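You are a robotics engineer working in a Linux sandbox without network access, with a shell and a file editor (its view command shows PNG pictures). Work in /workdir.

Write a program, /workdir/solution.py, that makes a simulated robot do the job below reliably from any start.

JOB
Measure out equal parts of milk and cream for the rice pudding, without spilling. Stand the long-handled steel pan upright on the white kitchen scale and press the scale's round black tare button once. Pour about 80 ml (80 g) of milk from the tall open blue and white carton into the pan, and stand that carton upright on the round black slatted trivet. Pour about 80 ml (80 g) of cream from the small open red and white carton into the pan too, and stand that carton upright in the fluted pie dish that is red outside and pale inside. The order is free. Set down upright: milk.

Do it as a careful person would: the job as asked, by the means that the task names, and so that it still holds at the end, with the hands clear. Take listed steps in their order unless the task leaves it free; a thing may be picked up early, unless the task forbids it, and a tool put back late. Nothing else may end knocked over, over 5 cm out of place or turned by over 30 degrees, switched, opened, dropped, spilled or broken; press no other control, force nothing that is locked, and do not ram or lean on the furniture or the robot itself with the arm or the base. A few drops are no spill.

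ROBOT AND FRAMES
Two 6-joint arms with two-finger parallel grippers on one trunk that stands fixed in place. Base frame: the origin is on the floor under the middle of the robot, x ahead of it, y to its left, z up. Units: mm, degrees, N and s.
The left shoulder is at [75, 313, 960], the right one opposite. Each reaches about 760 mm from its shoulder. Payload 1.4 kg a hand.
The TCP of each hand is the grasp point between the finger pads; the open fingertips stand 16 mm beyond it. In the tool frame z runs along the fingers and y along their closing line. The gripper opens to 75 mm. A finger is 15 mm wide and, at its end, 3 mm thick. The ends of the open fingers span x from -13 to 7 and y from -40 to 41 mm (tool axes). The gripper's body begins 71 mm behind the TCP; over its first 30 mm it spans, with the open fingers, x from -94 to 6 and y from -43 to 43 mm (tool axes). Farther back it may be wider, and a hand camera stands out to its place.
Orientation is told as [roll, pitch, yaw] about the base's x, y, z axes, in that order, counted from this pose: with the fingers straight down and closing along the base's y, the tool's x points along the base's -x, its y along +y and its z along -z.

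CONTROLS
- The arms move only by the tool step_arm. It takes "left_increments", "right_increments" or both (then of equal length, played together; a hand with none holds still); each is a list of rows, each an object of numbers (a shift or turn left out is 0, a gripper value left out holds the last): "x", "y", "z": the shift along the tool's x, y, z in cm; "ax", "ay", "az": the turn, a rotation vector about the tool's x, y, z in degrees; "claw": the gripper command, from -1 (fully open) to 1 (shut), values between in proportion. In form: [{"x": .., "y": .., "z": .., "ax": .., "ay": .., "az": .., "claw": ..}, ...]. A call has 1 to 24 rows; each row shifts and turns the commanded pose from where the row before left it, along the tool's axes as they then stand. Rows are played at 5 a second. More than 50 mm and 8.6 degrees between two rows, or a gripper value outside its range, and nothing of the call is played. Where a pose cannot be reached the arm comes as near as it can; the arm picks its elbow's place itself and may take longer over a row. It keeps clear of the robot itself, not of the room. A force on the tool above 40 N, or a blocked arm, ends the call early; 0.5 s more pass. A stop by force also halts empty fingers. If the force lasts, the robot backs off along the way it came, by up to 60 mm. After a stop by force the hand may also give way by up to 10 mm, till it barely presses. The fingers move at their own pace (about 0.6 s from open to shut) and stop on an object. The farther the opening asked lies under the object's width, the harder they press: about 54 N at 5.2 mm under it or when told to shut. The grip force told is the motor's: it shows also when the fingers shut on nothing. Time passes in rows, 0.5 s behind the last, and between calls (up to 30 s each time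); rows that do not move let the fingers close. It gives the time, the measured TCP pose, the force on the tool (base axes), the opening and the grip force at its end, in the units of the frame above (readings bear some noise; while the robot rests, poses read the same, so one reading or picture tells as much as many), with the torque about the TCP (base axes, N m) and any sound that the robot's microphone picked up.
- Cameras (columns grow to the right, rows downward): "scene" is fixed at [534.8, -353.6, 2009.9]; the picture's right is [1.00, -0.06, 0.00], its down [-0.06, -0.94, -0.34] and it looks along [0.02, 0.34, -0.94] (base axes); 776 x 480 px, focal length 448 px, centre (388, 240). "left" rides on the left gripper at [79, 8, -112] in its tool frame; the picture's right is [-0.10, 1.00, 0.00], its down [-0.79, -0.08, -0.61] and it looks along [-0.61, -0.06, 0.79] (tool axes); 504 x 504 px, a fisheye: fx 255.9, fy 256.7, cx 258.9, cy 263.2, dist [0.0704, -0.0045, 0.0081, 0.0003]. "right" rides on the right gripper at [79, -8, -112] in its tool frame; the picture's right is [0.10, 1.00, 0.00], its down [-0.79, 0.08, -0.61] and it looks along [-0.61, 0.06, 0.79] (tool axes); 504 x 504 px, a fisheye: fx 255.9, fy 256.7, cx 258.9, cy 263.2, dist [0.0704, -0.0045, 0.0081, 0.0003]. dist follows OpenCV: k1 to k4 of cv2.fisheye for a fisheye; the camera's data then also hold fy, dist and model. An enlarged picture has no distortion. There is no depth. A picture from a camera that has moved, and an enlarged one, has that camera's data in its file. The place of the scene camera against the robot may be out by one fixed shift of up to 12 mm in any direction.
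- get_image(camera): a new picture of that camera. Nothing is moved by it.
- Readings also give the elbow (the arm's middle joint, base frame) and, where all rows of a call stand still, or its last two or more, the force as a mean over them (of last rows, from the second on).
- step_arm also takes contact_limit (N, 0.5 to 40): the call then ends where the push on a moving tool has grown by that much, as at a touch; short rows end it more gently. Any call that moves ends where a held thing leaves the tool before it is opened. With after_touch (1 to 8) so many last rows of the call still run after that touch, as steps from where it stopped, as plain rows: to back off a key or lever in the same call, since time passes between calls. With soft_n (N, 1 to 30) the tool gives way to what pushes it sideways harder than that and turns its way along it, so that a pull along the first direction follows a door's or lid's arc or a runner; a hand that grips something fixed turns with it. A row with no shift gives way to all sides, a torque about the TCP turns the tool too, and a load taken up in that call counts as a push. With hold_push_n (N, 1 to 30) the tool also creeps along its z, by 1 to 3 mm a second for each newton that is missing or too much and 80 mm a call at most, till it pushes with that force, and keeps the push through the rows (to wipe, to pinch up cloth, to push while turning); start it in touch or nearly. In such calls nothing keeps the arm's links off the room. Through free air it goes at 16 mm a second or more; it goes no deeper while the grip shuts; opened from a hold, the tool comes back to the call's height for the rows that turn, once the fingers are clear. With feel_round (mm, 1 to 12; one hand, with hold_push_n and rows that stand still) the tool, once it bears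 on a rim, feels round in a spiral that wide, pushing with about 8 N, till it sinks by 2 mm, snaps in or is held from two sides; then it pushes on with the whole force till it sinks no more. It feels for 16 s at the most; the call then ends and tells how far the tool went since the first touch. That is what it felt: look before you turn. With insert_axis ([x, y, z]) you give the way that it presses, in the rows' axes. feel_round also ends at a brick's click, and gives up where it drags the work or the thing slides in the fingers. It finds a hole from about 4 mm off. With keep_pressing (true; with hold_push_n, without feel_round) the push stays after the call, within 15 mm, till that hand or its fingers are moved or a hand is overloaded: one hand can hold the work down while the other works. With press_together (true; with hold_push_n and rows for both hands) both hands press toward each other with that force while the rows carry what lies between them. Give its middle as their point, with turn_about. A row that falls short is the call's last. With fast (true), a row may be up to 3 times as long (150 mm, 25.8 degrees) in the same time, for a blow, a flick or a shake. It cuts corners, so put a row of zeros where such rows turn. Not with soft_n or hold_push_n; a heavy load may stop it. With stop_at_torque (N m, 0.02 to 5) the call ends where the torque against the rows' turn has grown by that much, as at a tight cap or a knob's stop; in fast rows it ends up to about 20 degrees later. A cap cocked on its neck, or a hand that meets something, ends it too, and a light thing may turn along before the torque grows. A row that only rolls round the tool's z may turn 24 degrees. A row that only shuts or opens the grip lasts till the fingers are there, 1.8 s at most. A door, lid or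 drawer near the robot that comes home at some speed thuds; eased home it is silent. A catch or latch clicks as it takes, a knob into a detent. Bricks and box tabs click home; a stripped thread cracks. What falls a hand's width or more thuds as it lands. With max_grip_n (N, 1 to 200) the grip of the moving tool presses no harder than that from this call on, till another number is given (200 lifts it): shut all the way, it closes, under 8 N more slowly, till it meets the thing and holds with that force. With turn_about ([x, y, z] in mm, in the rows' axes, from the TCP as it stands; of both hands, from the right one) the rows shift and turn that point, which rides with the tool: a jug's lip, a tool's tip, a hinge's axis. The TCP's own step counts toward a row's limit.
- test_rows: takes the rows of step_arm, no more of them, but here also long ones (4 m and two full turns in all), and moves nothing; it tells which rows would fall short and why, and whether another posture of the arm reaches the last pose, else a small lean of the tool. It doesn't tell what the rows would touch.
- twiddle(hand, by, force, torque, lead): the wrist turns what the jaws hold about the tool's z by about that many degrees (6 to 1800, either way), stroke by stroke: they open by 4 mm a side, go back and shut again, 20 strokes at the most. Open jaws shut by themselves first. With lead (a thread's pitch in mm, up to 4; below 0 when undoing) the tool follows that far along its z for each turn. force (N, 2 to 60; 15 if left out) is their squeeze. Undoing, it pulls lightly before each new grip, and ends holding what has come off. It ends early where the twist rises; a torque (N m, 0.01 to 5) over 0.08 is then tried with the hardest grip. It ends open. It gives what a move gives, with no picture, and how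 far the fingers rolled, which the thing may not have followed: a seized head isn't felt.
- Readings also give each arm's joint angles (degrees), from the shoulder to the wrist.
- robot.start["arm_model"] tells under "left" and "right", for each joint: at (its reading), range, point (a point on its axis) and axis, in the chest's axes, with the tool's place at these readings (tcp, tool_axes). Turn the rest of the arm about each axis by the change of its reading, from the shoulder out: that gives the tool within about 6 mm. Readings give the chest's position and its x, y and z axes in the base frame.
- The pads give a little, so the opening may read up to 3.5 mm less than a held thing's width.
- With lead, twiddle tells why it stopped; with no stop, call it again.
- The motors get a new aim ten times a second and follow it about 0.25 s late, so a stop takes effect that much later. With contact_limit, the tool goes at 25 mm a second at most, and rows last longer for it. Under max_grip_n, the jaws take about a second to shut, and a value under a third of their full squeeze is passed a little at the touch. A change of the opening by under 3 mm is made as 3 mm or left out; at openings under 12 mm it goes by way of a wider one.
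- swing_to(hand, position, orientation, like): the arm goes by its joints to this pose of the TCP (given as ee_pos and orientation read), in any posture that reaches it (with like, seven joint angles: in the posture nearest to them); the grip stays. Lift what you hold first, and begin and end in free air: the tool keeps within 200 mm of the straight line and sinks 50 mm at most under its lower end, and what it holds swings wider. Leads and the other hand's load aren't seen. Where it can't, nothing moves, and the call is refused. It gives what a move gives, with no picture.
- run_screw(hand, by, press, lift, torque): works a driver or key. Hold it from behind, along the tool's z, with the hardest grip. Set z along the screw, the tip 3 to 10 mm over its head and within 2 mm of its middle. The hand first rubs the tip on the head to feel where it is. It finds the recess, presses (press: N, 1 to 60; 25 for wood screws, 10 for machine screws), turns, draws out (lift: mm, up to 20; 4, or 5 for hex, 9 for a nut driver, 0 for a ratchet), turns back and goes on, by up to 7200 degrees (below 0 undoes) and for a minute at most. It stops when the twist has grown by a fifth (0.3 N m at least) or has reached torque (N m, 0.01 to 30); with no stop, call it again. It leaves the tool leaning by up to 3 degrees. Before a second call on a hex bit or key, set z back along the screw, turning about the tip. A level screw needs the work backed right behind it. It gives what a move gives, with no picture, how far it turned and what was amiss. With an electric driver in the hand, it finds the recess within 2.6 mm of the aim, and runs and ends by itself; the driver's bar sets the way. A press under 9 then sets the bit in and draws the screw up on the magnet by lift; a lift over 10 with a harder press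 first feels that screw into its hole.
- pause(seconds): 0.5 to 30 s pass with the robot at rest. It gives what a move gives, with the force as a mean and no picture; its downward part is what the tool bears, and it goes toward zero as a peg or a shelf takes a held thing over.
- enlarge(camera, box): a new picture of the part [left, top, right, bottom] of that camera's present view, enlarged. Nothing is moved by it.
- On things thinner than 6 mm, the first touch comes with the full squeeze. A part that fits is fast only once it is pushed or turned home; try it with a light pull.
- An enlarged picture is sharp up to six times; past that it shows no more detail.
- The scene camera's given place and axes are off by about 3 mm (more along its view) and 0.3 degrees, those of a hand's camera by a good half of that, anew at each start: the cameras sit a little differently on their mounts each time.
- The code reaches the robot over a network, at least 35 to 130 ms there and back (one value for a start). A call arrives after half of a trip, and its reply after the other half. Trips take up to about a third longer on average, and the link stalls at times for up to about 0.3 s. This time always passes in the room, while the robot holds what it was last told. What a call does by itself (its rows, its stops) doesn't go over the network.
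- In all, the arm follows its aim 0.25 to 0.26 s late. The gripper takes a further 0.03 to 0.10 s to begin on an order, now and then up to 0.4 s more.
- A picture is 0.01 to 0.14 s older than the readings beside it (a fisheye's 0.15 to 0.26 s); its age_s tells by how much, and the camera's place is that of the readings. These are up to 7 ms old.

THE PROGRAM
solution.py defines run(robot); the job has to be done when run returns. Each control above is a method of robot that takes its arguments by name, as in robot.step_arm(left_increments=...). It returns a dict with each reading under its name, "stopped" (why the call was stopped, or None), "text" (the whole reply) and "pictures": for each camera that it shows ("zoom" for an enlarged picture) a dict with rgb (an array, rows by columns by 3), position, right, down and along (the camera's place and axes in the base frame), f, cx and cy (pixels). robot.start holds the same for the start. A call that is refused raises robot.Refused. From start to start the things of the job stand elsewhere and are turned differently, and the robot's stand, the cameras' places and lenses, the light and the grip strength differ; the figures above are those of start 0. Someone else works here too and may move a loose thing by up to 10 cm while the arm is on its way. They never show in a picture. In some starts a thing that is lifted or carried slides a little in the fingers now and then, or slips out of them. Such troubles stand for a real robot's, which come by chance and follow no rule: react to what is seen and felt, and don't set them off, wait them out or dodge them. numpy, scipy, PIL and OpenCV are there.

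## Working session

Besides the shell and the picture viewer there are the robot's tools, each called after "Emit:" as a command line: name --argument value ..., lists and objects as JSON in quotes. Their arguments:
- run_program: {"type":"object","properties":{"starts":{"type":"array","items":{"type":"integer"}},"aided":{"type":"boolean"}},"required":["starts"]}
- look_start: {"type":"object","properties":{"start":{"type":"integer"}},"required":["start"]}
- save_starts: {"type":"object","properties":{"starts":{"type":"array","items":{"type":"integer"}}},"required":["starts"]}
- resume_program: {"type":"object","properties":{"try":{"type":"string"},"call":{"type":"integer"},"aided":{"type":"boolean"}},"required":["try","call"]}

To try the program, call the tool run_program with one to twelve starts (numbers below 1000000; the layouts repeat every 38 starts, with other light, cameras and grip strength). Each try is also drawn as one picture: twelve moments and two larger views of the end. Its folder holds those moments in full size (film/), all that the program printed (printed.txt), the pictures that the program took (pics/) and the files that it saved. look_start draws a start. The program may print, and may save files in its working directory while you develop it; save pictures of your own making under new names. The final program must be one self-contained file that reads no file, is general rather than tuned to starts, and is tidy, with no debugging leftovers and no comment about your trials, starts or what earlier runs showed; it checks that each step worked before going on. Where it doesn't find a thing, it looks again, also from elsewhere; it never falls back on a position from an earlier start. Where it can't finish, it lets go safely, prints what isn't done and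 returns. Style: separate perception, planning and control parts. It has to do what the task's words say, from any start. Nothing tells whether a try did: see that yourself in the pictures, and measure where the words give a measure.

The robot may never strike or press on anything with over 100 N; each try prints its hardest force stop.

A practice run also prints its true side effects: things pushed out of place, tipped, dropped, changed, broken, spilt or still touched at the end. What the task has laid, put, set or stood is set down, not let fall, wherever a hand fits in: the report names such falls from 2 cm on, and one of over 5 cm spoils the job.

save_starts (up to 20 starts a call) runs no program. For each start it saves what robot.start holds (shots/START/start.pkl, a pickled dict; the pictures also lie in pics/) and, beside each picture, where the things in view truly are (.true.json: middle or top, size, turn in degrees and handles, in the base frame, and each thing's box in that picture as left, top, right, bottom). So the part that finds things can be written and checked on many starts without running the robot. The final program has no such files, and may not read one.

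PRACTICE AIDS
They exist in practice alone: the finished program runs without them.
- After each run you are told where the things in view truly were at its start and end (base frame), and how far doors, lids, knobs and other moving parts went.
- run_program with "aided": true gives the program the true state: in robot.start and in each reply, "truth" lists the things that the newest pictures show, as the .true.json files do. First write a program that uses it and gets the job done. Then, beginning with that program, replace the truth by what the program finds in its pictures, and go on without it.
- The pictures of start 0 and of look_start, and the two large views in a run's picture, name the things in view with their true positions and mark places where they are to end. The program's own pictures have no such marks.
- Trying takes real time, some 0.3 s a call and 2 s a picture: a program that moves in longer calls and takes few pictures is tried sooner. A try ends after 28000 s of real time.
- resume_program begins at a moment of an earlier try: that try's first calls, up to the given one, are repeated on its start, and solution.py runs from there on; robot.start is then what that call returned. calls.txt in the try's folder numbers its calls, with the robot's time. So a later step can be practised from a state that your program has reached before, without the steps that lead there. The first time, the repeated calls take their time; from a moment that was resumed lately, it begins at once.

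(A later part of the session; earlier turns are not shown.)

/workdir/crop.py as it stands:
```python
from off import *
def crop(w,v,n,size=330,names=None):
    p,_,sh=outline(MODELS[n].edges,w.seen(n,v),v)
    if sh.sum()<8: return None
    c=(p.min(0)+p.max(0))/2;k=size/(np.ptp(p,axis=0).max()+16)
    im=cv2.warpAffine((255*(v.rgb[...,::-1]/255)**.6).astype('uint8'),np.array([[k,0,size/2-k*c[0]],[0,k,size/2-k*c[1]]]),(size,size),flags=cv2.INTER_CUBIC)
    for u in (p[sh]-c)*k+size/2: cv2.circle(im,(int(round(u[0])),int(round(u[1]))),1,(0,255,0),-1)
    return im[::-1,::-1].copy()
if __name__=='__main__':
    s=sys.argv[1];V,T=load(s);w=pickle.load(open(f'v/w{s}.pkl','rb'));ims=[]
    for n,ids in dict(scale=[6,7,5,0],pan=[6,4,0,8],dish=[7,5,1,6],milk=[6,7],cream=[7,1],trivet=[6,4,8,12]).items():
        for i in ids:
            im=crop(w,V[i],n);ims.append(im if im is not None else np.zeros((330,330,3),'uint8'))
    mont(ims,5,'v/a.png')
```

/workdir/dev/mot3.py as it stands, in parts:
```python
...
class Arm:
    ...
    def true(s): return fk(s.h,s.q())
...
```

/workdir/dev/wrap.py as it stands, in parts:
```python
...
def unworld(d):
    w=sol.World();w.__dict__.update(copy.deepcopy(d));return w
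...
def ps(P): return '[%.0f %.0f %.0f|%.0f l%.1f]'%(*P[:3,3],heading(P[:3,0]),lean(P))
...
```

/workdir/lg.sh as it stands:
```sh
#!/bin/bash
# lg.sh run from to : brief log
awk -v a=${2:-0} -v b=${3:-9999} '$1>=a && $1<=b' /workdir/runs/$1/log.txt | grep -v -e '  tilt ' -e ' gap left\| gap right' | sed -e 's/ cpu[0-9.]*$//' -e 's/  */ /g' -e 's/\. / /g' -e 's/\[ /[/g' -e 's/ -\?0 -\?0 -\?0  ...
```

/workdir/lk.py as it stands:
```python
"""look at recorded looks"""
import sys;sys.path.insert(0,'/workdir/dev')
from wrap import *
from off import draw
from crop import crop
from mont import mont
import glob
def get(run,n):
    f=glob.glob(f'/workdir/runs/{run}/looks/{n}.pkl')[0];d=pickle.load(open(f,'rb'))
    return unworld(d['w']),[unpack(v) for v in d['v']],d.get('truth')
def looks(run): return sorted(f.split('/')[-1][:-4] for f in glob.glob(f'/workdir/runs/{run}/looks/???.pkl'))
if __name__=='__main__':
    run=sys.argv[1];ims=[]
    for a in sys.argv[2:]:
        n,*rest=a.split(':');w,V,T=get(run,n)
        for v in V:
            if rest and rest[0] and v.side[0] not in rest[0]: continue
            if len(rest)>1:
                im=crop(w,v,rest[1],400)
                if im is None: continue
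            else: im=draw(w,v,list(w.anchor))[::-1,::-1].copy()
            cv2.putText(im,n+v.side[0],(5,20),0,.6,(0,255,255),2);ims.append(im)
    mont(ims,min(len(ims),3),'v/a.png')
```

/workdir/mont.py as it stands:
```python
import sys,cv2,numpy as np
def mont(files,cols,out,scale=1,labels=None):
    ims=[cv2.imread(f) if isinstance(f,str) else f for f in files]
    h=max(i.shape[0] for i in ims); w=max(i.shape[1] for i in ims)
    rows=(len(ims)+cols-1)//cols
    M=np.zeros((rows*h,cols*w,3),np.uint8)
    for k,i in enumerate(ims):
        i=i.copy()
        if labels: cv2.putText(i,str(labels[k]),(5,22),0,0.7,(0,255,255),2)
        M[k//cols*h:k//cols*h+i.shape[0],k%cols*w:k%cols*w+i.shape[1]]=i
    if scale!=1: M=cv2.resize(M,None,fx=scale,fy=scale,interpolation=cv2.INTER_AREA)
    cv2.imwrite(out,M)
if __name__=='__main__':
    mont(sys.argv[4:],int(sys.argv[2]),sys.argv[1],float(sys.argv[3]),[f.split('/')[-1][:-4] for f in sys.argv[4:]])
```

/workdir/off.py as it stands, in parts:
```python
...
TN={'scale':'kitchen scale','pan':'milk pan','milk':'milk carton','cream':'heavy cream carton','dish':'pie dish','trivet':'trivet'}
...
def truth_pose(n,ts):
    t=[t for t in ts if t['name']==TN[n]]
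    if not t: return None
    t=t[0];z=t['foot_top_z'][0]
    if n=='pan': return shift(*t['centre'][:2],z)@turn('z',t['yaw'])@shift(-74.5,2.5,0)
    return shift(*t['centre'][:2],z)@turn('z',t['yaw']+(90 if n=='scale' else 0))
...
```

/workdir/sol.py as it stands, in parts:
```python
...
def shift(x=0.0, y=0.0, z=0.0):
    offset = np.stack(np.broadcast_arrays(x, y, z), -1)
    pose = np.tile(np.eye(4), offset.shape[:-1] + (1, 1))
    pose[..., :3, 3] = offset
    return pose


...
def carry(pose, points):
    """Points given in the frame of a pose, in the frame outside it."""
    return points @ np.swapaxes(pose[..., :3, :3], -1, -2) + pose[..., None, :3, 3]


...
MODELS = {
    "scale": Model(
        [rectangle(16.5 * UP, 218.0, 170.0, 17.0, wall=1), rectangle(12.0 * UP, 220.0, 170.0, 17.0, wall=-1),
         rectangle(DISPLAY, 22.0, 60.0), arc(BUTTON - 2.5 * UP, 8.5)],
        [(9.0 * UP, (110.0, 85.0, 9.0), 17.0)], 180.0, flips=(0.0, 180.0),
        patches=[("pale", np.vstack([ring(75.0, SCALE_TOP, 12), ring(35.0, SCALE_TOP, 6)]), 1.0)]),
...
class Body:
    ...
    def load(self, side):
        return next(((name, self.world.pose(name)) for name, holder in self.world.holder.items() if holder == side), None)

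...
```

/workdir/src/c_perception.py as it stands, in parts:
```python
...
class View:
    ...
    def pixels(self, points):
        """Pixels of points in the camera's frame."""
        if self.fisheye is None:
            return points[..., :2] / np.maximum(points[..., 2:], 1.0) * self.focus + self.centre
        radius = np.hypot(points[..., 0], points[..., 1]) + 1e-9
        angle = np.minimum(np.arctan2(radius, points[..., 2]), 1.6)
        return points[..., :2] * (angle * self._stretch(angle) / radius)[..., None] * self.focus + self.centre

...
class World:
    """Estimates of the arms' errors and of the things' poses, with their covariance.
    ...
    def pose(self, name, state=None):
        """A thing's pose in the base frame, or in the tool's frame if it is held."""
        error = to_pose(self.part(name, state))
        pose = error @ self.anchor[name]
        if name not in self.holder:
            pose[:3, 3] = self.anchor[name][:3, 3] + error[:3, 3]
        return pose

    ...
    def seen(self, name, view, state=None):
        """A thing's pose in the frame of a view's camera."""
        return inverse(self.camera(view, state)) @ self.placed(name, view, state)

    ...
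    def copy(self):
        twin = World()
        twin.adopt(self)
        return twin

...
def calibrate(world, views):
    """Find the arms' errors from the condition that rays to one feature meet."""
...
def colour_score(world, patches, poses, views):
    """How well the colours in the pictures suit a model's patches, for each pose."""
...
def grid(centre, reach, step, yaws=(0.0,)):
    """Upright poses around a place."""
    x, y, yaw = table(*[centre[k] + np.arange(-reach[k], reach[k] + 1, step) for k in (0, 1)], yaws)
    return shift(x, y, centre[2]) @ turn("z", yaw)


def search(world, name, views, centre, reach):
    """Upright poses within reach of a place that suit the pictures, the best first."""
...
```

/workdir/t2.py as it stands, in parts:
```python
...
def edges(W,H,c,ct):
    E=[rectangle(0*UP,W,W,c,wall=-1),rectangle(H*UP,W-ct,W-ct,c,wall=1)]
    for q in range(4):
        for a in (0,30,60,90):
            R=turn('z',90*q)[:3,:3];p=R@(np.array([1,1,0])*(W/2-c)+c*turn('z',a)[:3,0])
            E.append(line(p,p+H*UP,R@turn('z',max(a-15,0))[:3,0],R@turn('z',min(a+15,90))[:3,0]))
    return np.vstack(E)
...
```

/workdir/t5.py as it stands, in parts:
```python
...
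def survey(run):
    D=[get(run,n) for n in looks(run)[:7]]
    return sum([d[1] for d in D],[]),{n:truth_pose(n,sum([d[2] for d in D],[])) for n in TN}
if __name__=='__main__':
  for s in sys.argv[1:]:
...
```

```bash
cd /workdir; W=200 ./lg.sh 015_start7 0 140; W=200 ./lg.sh 015_start16 30 130
```

```text
 31 35.1 survey sca 968:85/83 dis 737:106 mil 928:99/99/99 cre 574:92 pan 864:106 tri 508:103/43/69/55
 31 35.1 left [-0.3 0.6 0.1 2.2 -1.4 -0.1 6 1.7 6 ]
 31 35.1 right [-0.3 0.6 -0.7 -1 -0.7 3.1 -11.8 -2 2.9]
 31 35.1 scale[666 -21 900|180 l0.0] dish[735 -309 900|-0 l0.0][740 -309 900|-87 l0.0] milk[626 126 900|21 l0.1][628 127 900|-157 l0.0] cream[521 -182 900|7 l0.0][525 -182 900|-172 l0.0] pan[525 290 9
 31 35.1 TAKE pan
 31 35.1 grip 6.5 left (-16 61 61|-160 27 11)
 31 35.1 PARK right
 32 56.6 route left (299 258 1182|-12 51 -2) (463 278 1043|-74 27 11)
 36 63.1 look sca 81:97 dis 85:113 mil 126:101 cre 82:84 pan 123:109 tri 22:115 
 39 67.8 trim left off [0.1 -0.2 2.7] bias [0 -0.1 -0.4 0.4 -0.2 -0.3] F0.0
 42 68.8 look sca 56:94 dis 72:112 mil 119:102 cre 67:88 pan 131:111 tri 22:124 
 45 72.4 trim left off [0.3 -0.8 1.7] bias [0 -0.2 -0 -0 -0.2 0.2] F0.0
 48 73.5 look sca 56:94 dis 72:113 mil 117:102 cre 67:89 pan 130:105 tri 21:137 
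 55 81.6 bear left off [1.5 -1.3 1.1] F3.8
 59 87.0 trim left off [-1.7 0.6 1.3] bias [-0.1 -0 -0.5 0.6 0 -0.2] F3.2
 62 88.0 look sca 56:93 dis 57:114 mil 57:104 cre 48:81 pan 97:100 tri 21:119 Dpan[2.2 0.5 0.7 -0.6 -0.5 0.9] held[520 295 946|87 l1.0] F3.2 gap7.7 true tilt 1
 62 88.0 PARK right
 62 88.0 LEAVE pan scale [648 -20 918|138 l0.1]
 62 88.0 route left (462 277 1005|-74 27 11) (437 85 1003|-34 26 11) (519 -70 1011|-18 26 11) (621 -76 1009|-24 26 10)
 66 97.0 look sca 66:93 dis 80:113 mil 69:99 cre 101:92 pan 93:107 tri 9:93 Dl[-1.7 -1.2 -2.6] held[472 135 939|127 l0.5] F3.2 gap7.7 true tilt 1
 71 102.9 look sca 43:95 dis 87:113 mil 16:40 cre 117:88 pan 113:103 tri 12:152 Dl[0.1 0.1 -2 ] held[541 -10 950|144 l1.0] F3.2 gap7.7 true tilt 2
 75 107.1 look sca 58:108 dis 129:113 mil 17:104 cre 77:91 pan 104:111 tri 15:132 Dl[-1 -1.8 -0.4] held[648 -21 950|138 l1.5] F3.2 gap7.7 true tilt 2
 78 111.1 trim left off [0.2 -1 -1 ] bias [0.1 -0.4 0.6 0.1 0.1 -0.2] F3.9
 81 112.1 look sca 54:107 dis 128:114 mil 15:114 cre 77:90 pan 102:103 tri 16:137 Dl[0.5 1 -1.6] held[650 -18 936|138 l0.7] F3.9 gap7.7 true tilt 0
 84 117.5 bear left off [-1.5 -2.4 0.3] F-0.3
 91 125.0 look sca 49:108 dis 130:112 mil 32:108 cre 73:87 pan 140:86 tri 17:134 Dmil[-1 -2.4 0 -0 0 -0.1]
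 91 125.0 TARE
 91 125.0 LET_GO
 91 125.0 PARK left
 91 125.0 route left (622 -78 1038|-25 28 9) (301 258 1179|-11 51 -1)
 95 130.4 look sca 76:105 dis 98:109 mil 124:101 cre 105:92 pan 174:87 tri 88:83 Dmil[2.5 0.7 0 0 0 -0.2] Dtri[1 2.6 -0] Dl[0.5 -1.8 1.8]
 99 135.2 look sca 60:105 dis 92:111 mil 96:107 cre 85:95 pan 135:84 tri 81:110 
100 137.7 PARK right
100 137.7 END cpu 29 {}
 31 36.9 survey sca 1177:107/90/107/89 dis 829:108 mil 879:95/96/96 cre 396:100/100 pan 713:84 tri 425:104/37/44
 31 36.9 left [-0.2 0.3 0 3 1.1 -6.1 10 1 -4.7]
 31 36.9 right [0.1 0.2 -0.2 -2 -1 2.1 -11.1 -0.5 4.3]
 31 36.9 scale[569 38 900|0 l0.1][570 30 900|0 l0.0] dish[672 -195 900|0 l0.1][671 -202 900|3 l0.0] milk[629 234 900|72 l0.0][629 226 900|71 l0.0] cream[421 -223 900|73 l0.0][420 -229 900|163 l0.0] pa
 31 36.9 TAKE pan
 31 36.9 grip 2.7 left (-63 -5 61|-80 27 11)
 31 36.9 PARK right
 32 61.3 route left (301 269 1172|-8 51 8) (481 246 1043|9 27 11)
 36 66.7 look sca 142:107 dis 89:111 mil 96:109 cre 57:107 pan 119:93 tri 18:61 
 39 71.6 trim left off [0.1 0.8 1.9] bias [0 -0.2 0 0 0.2 0.2] F0.0
 42 72.8 look sca 144:107 dis 90:111 mil 74:107 cre 57:102 pan 122:90 tri 18:66 
 45 76.7 trim left off [-2.4 0.7 -6.1] bias [0 -0.2 0.3 0.2 -0 0 ] F0.0
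 48 77.8 look sca 145:107 dis 93:111 mil 71:108 cre 57:104 pan 120:93 tri 18:86 
 55 86.7 bear left off [0.2 3.8 -0.3] F3.8
 59 92.1 trim left off [-0.3 1.1 2.6] bias [-0.1 -0.2 -0.1 0.4 -0 -0.3] F3.8
 62 93.3 look sca 144:108 dis 91:111 mil 82:106 cre 57:102 pan 74:104 tri 19:103 Dpan[-2.1 1.6 -0.2 -2.6 0.5 0.8] Dl[-0.7 -0.3 -1.3] held[477 307 950|89 l2.9] F3.8 gap7.8 true tilt 3
 62 93.3 PARK right
 62 93.3 LEAVE pan scale [588 39 918|0 l0.1]
 62 93.3 route left (482 246 1004|8 27 11) (374 -21 1006|-31 27 12) (394 -19 1005|-38 29 12) (528 31 1004|-80 29 12)
 66 100.4 look sca 161:103 dis 121:111 mil 65:99 cre 91:93 pan 92:100 tri 8:62 Dmil[0.9 -2 -0.1 0 -0 0.8] held[442 172 946|70 l1.3] F3.8 gap7.8 true tilt 2
 70 105.3 look sca 42:98 dis 66:108 mil 36:98 cre 122:96 pan 113:99 tri 4:26 held[409 28 948|50 l1.4] F3.8 gap7.8 true tilt 2
 74 108.8 look sca 42:91 dis 61:106 mil 40:98 cre 122:100 pan 119:100 tri 4:55 held[432 26 947|44 l0.8] F3.8 gap7.8 true tilt 1
 78 114.5 !!! Setback the scale has been moved
 78 114.5 look sca 133:71/101/111/102/111 dis 59:109 mil 15:106 cre 107:99 pan 106:109 tri 33:134 Dsca[-4.1 -1 0 0 -0.1 -179.8] Dtri[1.8 4.5 0] Dl[0.6 -0.8 -2.2] held[589 39 945|2 l1.1] F3.8 gap7.8 tr
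 78 114.5 PARK right
 78 114.5 LEAVE pan counter [405 272 900|120 l0.0]
 78 114.5 route left (528 30 1002|-80 30 12) (349 7 1003|-44 29 12) (440 222 1002|39 29 12)
 82 128.1 look sca 53:84 dis 60:109 mil 39:99 cre 111:103 pan 128:85 tri 25:82 Dpan[-0.8 -3.5 -2.9 -1.6 0.6 -0.1] held[394 46 943|37 l1.4] F3.8 gap7.0 true tilt 3
 86 133.2 look sca 119:100 dis 119:111 mil 70:103 cre 89:104 pan 90:106 tri 26:120 Dmil[-3.2 1.5 0 -0 0 -0.7] held[405 172 940|78 l2.5] F3.8 gap7.0 true tilt 3
 90 138.3 look sca 124:97 dis 59:109 mil 112:106 cre 57:109 pan 80:74/53/46/31/72/68/36/75/59/59 tri 26:120 Dpan[-0.3 -1.5 -3 -2.1 0.4 0 ] held[412 273 938|119 l4.6] F3.8 gap6.3 true tilt 5
 93 144.9 trim left off [0.4 0.8 -0.3] bias [-0.1 -0.1 -0.2 0.4 -0 -0.4] F4.0
 96 146.0 look sca 124:96 dis 59:111 mil 100:105 cre 57:105 pan 95:84 tri 28:116 held[407 272 920|120 l0.5] F4.0 gap6.3 true tilt 3
 99 151.6 bear left off [2.8 -1.1 4.5] F-0.3
105 158.3 look sca 131:89 dis 59:111 mil 113:96 cre 57:105 pan 127:93 tri 59:122 Dpan[0.8 0.6 -0.2 0 0 -3.9] Dl[-0.6 1.4 1.1]
105 158.3 TAKE pan
105 158.3 grip 2.7 left (-5 63 61|-170 27 11)
105 158.3 PARK right
105 158.3 route left (440 221 1025|41 32 15) (395 223 1070|-44 28 11) (354 239 1043|-54 27 11)
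109 166.0 look sca 149:92 dis 110:111 mil 133:108 cre 99:103 pan 64:107 tri 45:104 Dmil[2.6 0.6 0.1 0 0 -0.6] Dpan[3.9 -2.1 -0.2 0 -0 -0.2] Dtri[1.6 1.7 -0] Dl[-0.2 -0.5 1.9]
113 169.8 look sca 125:95 dis 106:111 mil 125:105 cre 96:106 pan 85:92 tri 30:128 
116 174.9 trim left off [-0.8 0.4 5.4] bias [-0.1 -0.6 -0.4 0.9 -0.2 -0.6] F0.0
119 176.0 look sca 72:94 dis 91:111 mil 116:105 cre 93:104 pan 103:107 tri 30:129 
122 179.9 trim left off [1.7 -0.2 5.9] bias [-0.1 -0.2 -0.6 0.4 -0.2 -0.2] F0.0
125 181.1 look sca 72:94 dis 92:112 mil 116:105 cre 95:105 pan 104:105 tri 32:114 
```

```bash
cd /workdir; cat > t6.py <<'EOF'
from t5 import *
def calib(s):
    f=f'v/cal{s}.pkl';V,T=survey('015_start'+s)
    w=unworld(pickle.load(open(f'runs/015_start{s}/looks/{looks("015_start"+s)[7]}.pkl','rb'))['w'])
    return w,V,T
if __name__=='__main__':
    ims=[]
    for s in ('7','4','30'):
        w,V,T=calib(s)
        if 'scale' not in w.anchor:
            d=w.pose('dish')[:3,3]-T['dish'][:3,3];w.put('scale',shift(*d)@T['scale'])
        for i in (4,5,6,7,2):
            v=V[i];p=v.pixels(carry(w.seen('scale',v),MODELS['scale'].edges[:,:3]));c=(p.min(0)+p.max(0))/2;k=300/(np.ptp(p,axis=0).max()+16)
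            ims.append(cv2.warpAffine(v.rgb[...,::-1],np.array([[k,0,150-k*c[0]],[0,k,150-k*c[1]]]),(300,300),flags=cv2.INTER_CUBIC)[::-1,::-1].copy())
    mont(ims,5,'v/a.png')
EOF
python t6.py
```

```text
Traceback (most recent call last):
  File "/workdir/t6.py", line 11, in <module>
    d=w.pose('dish')[:3,3]-T['dish'][:3,3];w.put('scale',shift(*d)@T['scale'])
                                                         ~~~~~~~~~^~~~~~~~~~~
ValueError: matmul: Input operand 1 does not have enough dimensions (has 0, gufunc core with signature (n?,k),(k,m?)->(n?,m?) requires 1)
```

View /workdir/v/a.png

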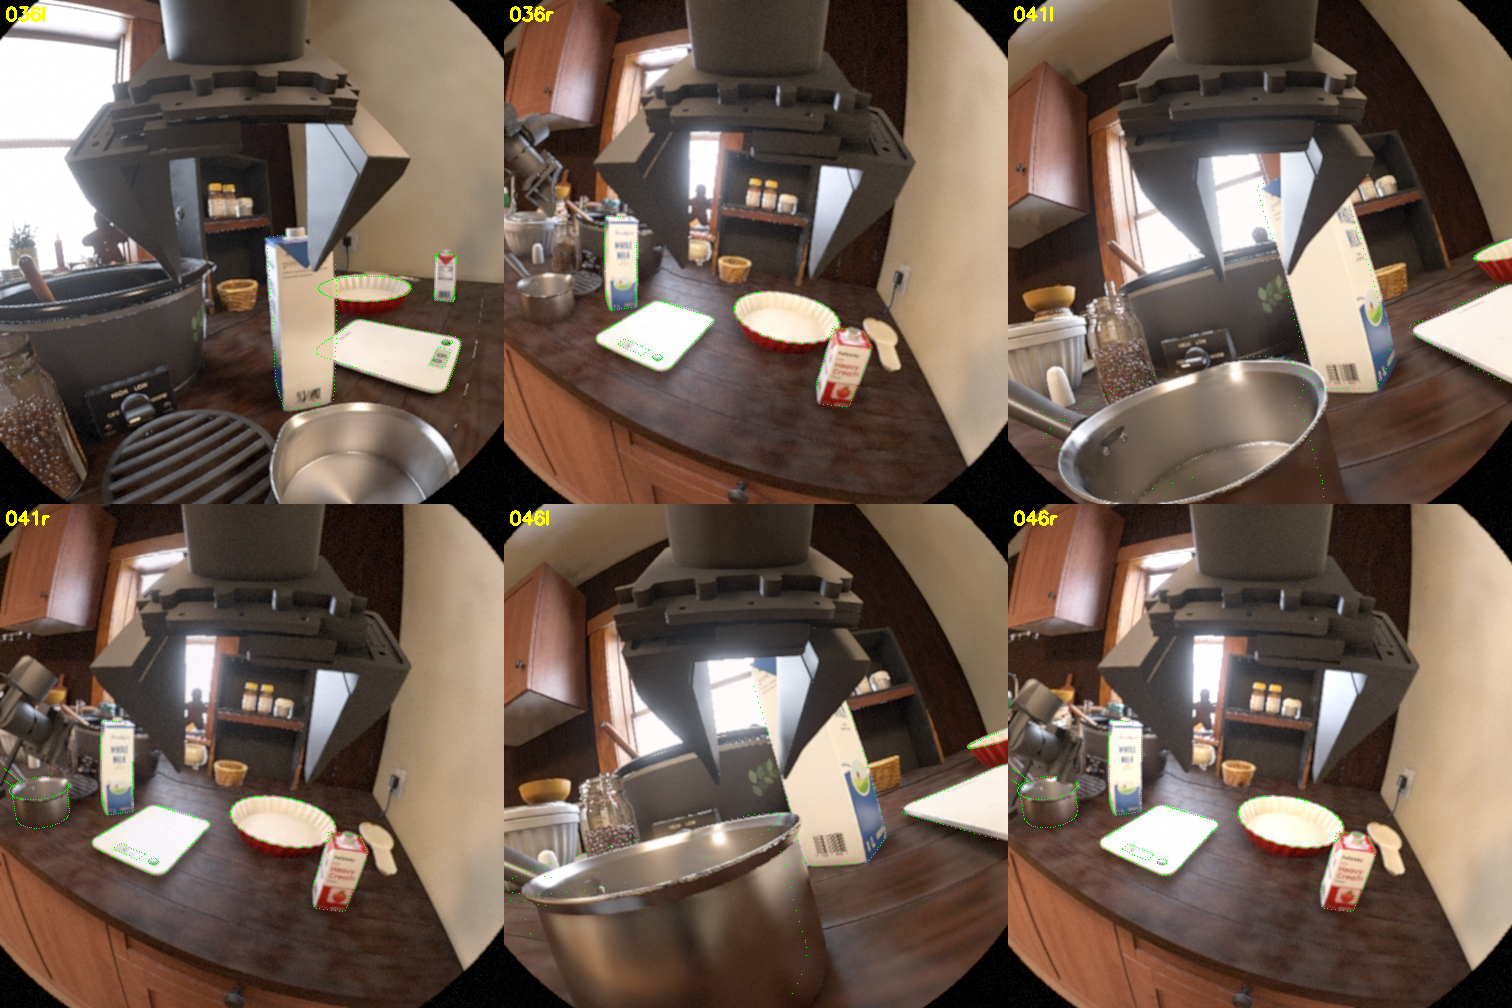

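```bash
cd /workdir; cat > t7.py <<'EOF'
from t5 import *
ims=[]
for s in ('7','4','30'):
    V,T=survey('015_start'+s);print({n:(ps(P) if P is not None else None) for n,P in T.items()})
    for i in (4,5,7):
        ims.append(V[i].rgb[::-1,::-1,::-1].copy())
mont(ims,3,'v/a.png')
EOF
python t7.py; python - <<'EOF'
import json,glob
for s in (7,4,30):
    for f in sorted(glob.glob(f'/workdir/shots/{s}/pics/*scene*true.json')):
        d=json.load(open(f)); d=d if isinstance(d,list) else d.get('things',d)
        print(s,[(t['name'],t['centre'],t.get('yaw')) for t in d if 'scale' in t['name']])
EOF
```

```text
{'scale': None, 'pan': '[527 291 900|88 l0.0]', 'milk': '[628 127 900|-157 l0.0]', 'cream': '[525 -182 900|-172 l0.0]', 'dish': '[740 -309 900|-87 l0.0]', 'trivet': '[715 330 900|-90 l0.0]'}
{'scale': '[570 -220 900|0 l0.0]', 'pan': '[480 50 900|90 l0.0]', 'milk': '[621 -64 900|13 l0.0]', 'cream': '[460 -391 900|166 l0.0]', 'dish': '[735 -462 900|86 l0.0]', 'trivet': '[615 130 900|-90 l0.0]'}
{'scale': None, 'pan': '[580 250 900|90 l0.0]', 'milk': '[706 186 900|86 l0.0]', 'cream': '[519 -202 900|52 l0.0]', 'dish': '[792 -293 900|17 l0.0]', 'trivet': '[715 330 900|-90 l0.0]'}Traceback (most recent call last):
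  File "<stdin>", line 5, in <module>
KeyError: 'centre'
```

View /workdir/v/a.png

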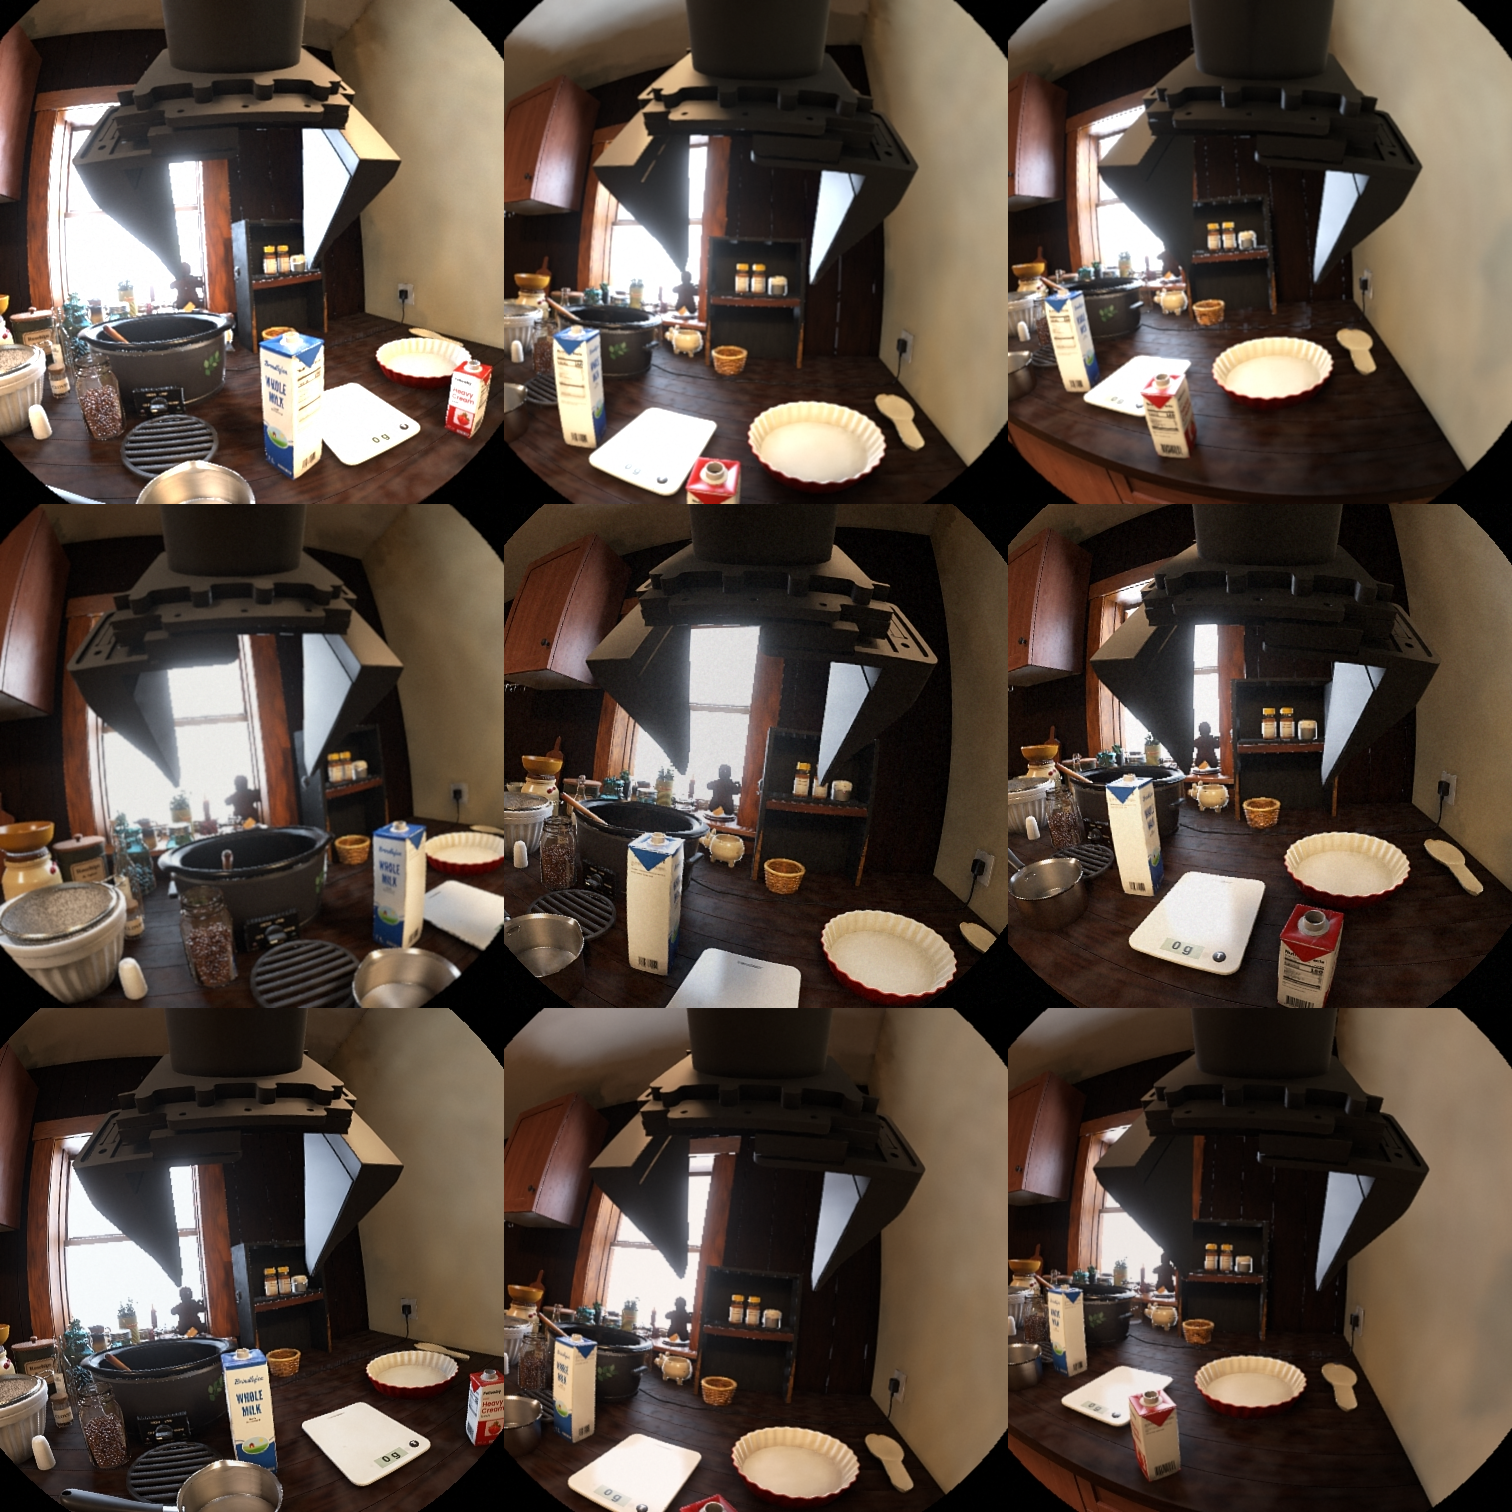

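```bash
cd /workdir; cat > bed.py <<'EOF'
"""offline test bed: recorded surveys"""
from lk import *
import off
RUNS=['015_start%d'%s for s in (0,1,3,4,7,9,16,17,25,27,30,36)]+['014_start13']
def fulltruth(run):
    ts=[]
    for n in looks(run):
        ts+=pickle.load(open(f'runs/{run}/looks/{n}.pkl','rb'))['truth']
        T={n:truth_pose(n,ts) for n in TN}
        if all(P is not None for P in T.values()): break
    return T
def survey(run):
    return sum([get(run,n)[1] for n in looks(run)[:7]],[]),fulltruth(run)
EOF
cat > t8.py <<'EOF'
from bed import *
ims=[]
for run in ('015_start4','015_start30','015_start7'):
    V,T=survey(run);w=World();calibrate(w,V);m=MODELS['scale'];P=grid((600,0,900),(320,560),7.);s=colour_score(w,m.patches,P,V)
    print(run,ps(T['scale']) if T['scale'] is not None else None,[ps(p) for p in search(w,'scale',V,(600,0,900),(320,560))],s.max(),ps(P[s.argmax()]))
    ims.append(cv2.resize(cv2.applyColorMap((255*s.reshape(92,-1)[::-1,::-1]).astype('uint8'),cv2.COLORMAP_JET),None,fx=3,fy=3))
mont(ims,3,'v/a.png')
EOF
python t8.py; grep -n "scale" shots/7/pics/*true.json | head -5; python -c "
import json,glob
for f in glob.glob('/workdir/shots/7/pics/*true.json'): print(f,[t for t in (lambda d:d if isinstance(d,list) else d.get('things',d))(json.load(open(f))) if 'scale' in t['name']])"
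```

```text
015_start4 [570 -220 900|0 l0.0] ['[796 -535 900|176 l0.0]', '[796 -535 900|-4 l0.0]', '[785 -531 900|172 l0.0]', '[785 -531 900|-8 l0.0]', '[819 -482 900|122 l0.0]', '[819 -482 900|-58 l0.0]', '[778 -498 900|160 l0.0]', '[778 -498 900|-20 l0.0]'] 0.8992806077003479 [791 -462 900|0 l0.0]
015_start30 [670 -20 900|0 l0.0] ['[910 -306 900|130 l0.0]', '[910 -306 900|-50 l0.0]', '[895 -303 900|154 l0.0]', '[895 -303 900|-26 l0.0]', '[890 -391 900|-178 l0.0]', '[890 -391 900|2 l0.0]', '[855 -352 900|138 l0.0]', '[855 -352 900|-42 l0.0]'] 0.9060402512550354 [861 -301 900|0 l0.0]
015_start7 [670 -20 900|0 l0.0] ['[664 -21 900|178 l0.0]', '[664 -21 900|-2 l0.0]'] 0.9086396098136902 [672 -21 900|0 l0.0]
shots/7/pics/000_left.true.json:1:{"time_s": 0.0, "things": [{"name": "milk pan", "centre": [532.0, 365.0, 949.0], "size": [288.0, 145.0, 98.0], "yaw": 88.0, "tilt": 0, "foot_top_z": [900.0, 998.0], "handles": [[532.0, 450.0, 976.0]], "box": [-2, 362, 203, 502]}, {"name": "kitchen scale pan", "top": [688.0, -20.0, 918.0], "size": [146.0, 140.0], "yaw": -90.0}, {"name": "kitchen scale tare button", "centre": [584.0, -75.0, 919.0], "handles": [[584.0, -75.0, 921.0]], "moves": "slides", "axis": [0.0, 0.0, -1.0], "now": -0.0, "shut_open": [0.0, 2.0], "box": [-29, 382, -21, 389]}, {"name": "milk carton", "centre": [628.0, 127.0, 1016.0], "size": [69.0, 69.0, 233.0], "yaw": -157.0, "tilt": 0, "foot_top_z": [900.0, 1133.0], "box": [-43, 403, 101, 561]}, {"name": "trivet", "centre": [715.0, 330.0, 909.0], "size": [180.0, 180.0, 18.0], "yaw": -90.0, "tilt": 0, "foot_top_z": [900.0, 918.0], "box": [115, 426, 203, 466]}, {"name": "heavy cream carton", "centre": [525.0, -182.0, 966.0], "size": [57.0, 57.0, 133.0], "yaw": -172.0, "tilt": 0, "foot_top_z": [900.0, 1033.0], "box": [-52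, 359, -46, 370]}, {"name": "pie dish", "centre": [740.0, -309.0, 922.0], "size": [252.0, 254.0, 45.0], "yaw": -87.0, "tilt": 0, "foot_top_z": [900.0, 945.0], "box": [-50, 372, 15, 431]}, {"name": "lid", "centre": [550.0, 650.0, 905.0], "size": [27.0, 27.0, 11.0], "yaw": -90.0, "tilt": 0, "foot_top_z": [900.0, 911.0], "box": [358, 417, 373, 432]}, {"name": "lid", "centre": [550.0, 750.0, 905.0], "size": [27.0, 27.0, 11.0], "yaw": -90.0, "tilt": 0, "foot_top_z": [900.0, 911.0], "box": [420, 403, 446, 422]}, {"name": "dish cupboard drawer", "centre": [696.0, -276.0, 779.0], "handles": [[468.0, -276.0, 796.0]], "moves": "slides", "axis": [-1.0, 0.0, 0.0], "now": -0.0, "shut_open": [0.0, 465.0], "box": [-60, 287, 15, 347]}, {"name": "kitchen scale", "centre": [670.0, -20.0, 909.0], "size": [170.0, 220.0, 18.0], "yaw": -90.0, "tilt": 0, "foot_top_z": [900.0, 918.0], "box": [-37, 373, 30, 421]}, {"name": "left pantry cupboard door", "centre": [501.0, 648.0, 510.0], "handles": [[468.0, 460.0, 746.0]], "moves": "turns", "axis": [0.0, 0.0, -1.0], "pivot": [492.0, 871.0, 509.0], "now": 0.0, "shut_open": [0.0, 108.0], "box": [201, 165, 508, 369]}]}
shots/7/pics/000_right.true.json:1:{"time_s": 0.0, "things": [{"name": "milk pan", "centre": [532.0, 365.0, 949.0], "size": [288.0, 145.0, 98.0], "yaw": 88.0, "tilt": 0, "foot_top_z": [900.0, 998.0], "handles": [[532.0, 450.0, 976.0]], "box": [564, 347, 572, 365]}, {"name": "kitchen scale pan", "top": [688.0, -20.0, 918.0], "size": [146.0, 140.0], "yaw": -90.0}, {"name": "kitchen scale tare button", "centre": [584.0, -75.0, 919.0], "handles": [[584.0, -75.0, 921.0]], "moves": "slides", "axis": [0.0, 0.0, -1.0], "now": -0.0, "shut_open": [0.0, 2.0], "box": [432, 398, 447, 407]}, {"name": "milk carton", "centre": [628.0, 127.0, 1016.0], "size":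 [69.0, 69.0, 233.0], "yaw": -157.0, "tilt": 0, "foot_top_z": [900.0, 1133.0], "box": [445, 354, 571, 530]}, {"name": "trivet", "centre": [715.0, 330.0, 909.0], "size": [180.0, 180.0, 18.0], "yaw": -90.0, "tilt": 0, "foot_top_z": [900.0, 918.0], "box": [539, 363, 569, 396]}, {"name": "heavy cream carton", "centre": [525.0, -182.0, 966.0], "size": [57.0, 57.0, 133.0], "yaw": -172.0, "tilt": 0, "foot_top_z": [900.0, 1033.0], "box": [329, 342, 507, 550]}, {"name": "pie dish", "centre": [740.0, -309.0, 922.0], "size": [252.0, 254.0, 45.0], "yaw": -87.0, "tilt": 0, "foot_top_z": [900.0, 945.0], "box": [148, 431, 333, 468]}, {"name": "lid", "centre": [550.0, 650.0, 905.0], "size": [27.0, 27.0, 11.0], "yaw": -90.0, "tilt": 0, "foot_top_z": [900.0, 911.0]}, {"name": "lid", "centre": [550.0, 750.0, 905.0], "size": [27.0, 27.0, 11.0], "yaw": -90.0, "tilt": 0, "foot_top_z": [900.0, 911.0]}, {"name": "dish cupboard drawer", "centre": [696.0, -276.0, 779.0], "handles": [[468.0, -276.0, 796.0]], "moves": "slides", "axis": [-1.0, 0.0, 0.0], "now": -0.0, "shut_open": [0.0, 465.0], "box": [50, 234, 480, 305]}, {"name": "kitchen scale", "centre": [670.0, -20.0, 909.0], "size": [170.0, 220.0, 18.0], "yaw": -90.0, "tilt": 0, "foot_top_z": [900.0, 918.0], "box": [418, 368, 518, 435]}, {"name": "left pantry cupboard door", "centre": [501.0, 648.0, 510.0], "handles": [[468.0, 460.0, 746.0]], "moves": "turns", "axis": [0.0, 0.0, -1.0], "pivot": [492.0, 871.0, 509.0], "now": 0.0, "shut_open": [0.0, 108.0], "box": [448, 165, 579, 266]}]}
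shots/7/pics/000_scene.true.json:1:{"time_s": 0.0, "things": [{"name": "milk pan", "centre": [532.0, 365.0, 949.0], "size": [288.0, 145.0, 98.0], "yaw": 88.0, "tilt": 0, "foot_top_z": [900.0, 998.0], "handles": [[532.0, 450.0, 976.0]], "box": [393, 296, 558, 400]}, {"name": "kitchen scale pan", "top": [688.0, -20.0, 918.0], "size": [146.0, 140.0], "yaw": -90.0}, {"name": "kitchen scale tare button", "centre": [584.0, -75.0, 919.0], "handles": [[584.0, -75.0, 921.0]], "moves": "slides", "axis": [0.0, 0.0, -1.0], "now": -0.0, "shut_open": [0.0, 2.0]}, {"name": "milk carton", "centre": [628.0, 127.0, 1016.0], "size": [69.0, 69.0, 233.0], "yaw": -157.0, "tilt": 0, "foot_top_z": [900.0, 1133.0], "box": [287, 188, 355, 347]}, {"name": "trivet", "centre": [715.0, 330.0, 909.0], "size": [180.0, 180.0, 18.0], "yaw": -90.0, "tilt": 0, "foot_top_z": [900.0, 918.0], "box": [287, 372, 411, 461]}, {"name": "heavy cream carton", "centre": [525.0, -182.0, 966.0], "size": [57.0, 57.0, 133.0], "yaw": -172.0, "tilt": 0, "foot_top_z": [900.0, 1033.0], "box": [276, 179, 315, 249]}, {"name": "pie dish", "centre": [740.0, -309.0, 922.0], "size": [252.0, 254.0, 45.0], "yaw": -87.0, "tilt": 0, "foot_top_z": [900.0, 945.0], "box": [98, 201, 237, 271]}, {"name": "lid", "centre": [550.0, 650.0, 905.0], "size": [27.0, 27.0, 11.0], "yaw": -90.0, "tilt": 0, "foot_top_z": [900.0, 911.0]}, {"name": "lid", "centre": [550.0, 750.0, 905.0], "size": [27.0, 27.0, 11.0], "yaw": -90.0, "tilt": 0, "foot_top_z": [900.0, 911.0]}, {"name": "dish cupboard drawer", "centre": [696.0, -276.0, 779.0], "handles": [[468.0, -276.0, 796.0]], "moves": "slides", "axis": [-1.0, 0.0, 0.0], "now": -0.0, "shut_open": [0.0, 465.0]}, {"name": "kitchen scale", "centre": [670.0, -20.0, 909.0], "size": [170.0, 220.0, 18.0], "yaw": -90.0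, "tilt": 0, "foot_top_z": [900.0, 918.0], "box": [186, 258, 295, 323]}, {"name": "left pantry cupboard door", "centre": [501.0, 648.0, 510.0], "handles": [[468.0, 460.0, 746.0]], "moves": "turns", "axis": [0.0, 0.0, -1.0], "pivot": [492.0, 871.0, 509.0], "now": 0.0, "shut_open": [0.0, 108.0]}]}
/workdir/shots/7/pics/000_scene.true.json [{'name': 'kitchen scale pan', 'top': [688.0, -20.0, 918.0], 'size': [146.0, 140.0], 'yaw': -90.0}, {'name': 'kitchen scale tare button', 'centre': [584.0, -75.0, 919.0], 'handles': [[584.0, -75.0, 921.0]], 'moves': 'slides', 'axis': [0.0, 0.0, -1.0], 'now': -0.0, 'shut_open': [0.0, 2.0]}, {'name': 'kitchen scale', 'centre': [670.0, -20.0, 909.0], 'size': [170.0, 220.0, 18.0], 'yaw': -90.0, 'tilt': 0, 'foot_top_z': [900.0, 918.0], 'box': [186, 258, 295, 323]}]
/workdir/shots/7/pics/000_right.true.json [{'name': 'kitchen scale pan', 'top': [688.0, -20.0, 918.0], 'size': [146.0, 140.0], 'yaw': -90.0}, {'name': 'kitchen scale tare button', 'centre': [584.0, -75.0, 919.0], 'handles': [[584.0, -75.0, 921.0]], 'moves': 'slides', 'axis': [0.0, 0.0, -1.0], 'now': -0.0, 'shut_open': [0.0, 2.0], 'box': [432, 398, 447, 407]}, {'name': 'kitchen scale', 'centre': [670.0, -20.0, 909.0], 'size': [170.0, 220.0, 18.0], 'yaw': -90.0, 'tilt': 0, 'foot_top_z': [900.0, 918.0], 'box': [418, 368, 518, 435]}]
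/workdir/shots/7/pics/000_left.true.json [{'name': 'kitchen scale pan', 'top': [688.0, -20.0, 918.0], 'size': [146.0, 140.0], 'yaw': -90.0}, {'name': 'kitchen scale tare button', 'centre': [584.0, -75.0, 919.0], 'handles': [[584.0, -75.0, 921.0]], 'moves': 'slides', 'axis': [0.0, 0.0, -1.0], 'now': -0.0, 'shut_open': [0.0, 2.0], 'box': [-29, 382, -21, 389]}, {'name': 'kitchen scale', 'centre': [670.0, -20.0, 909.0], 'size': [170.0, 220.0, 18.0], 'yaw': -90.0, 'tilt': 0, 'foot_top_z': [900.0, 918.0], 'box': [-37, 373, 30, 421]}]
```

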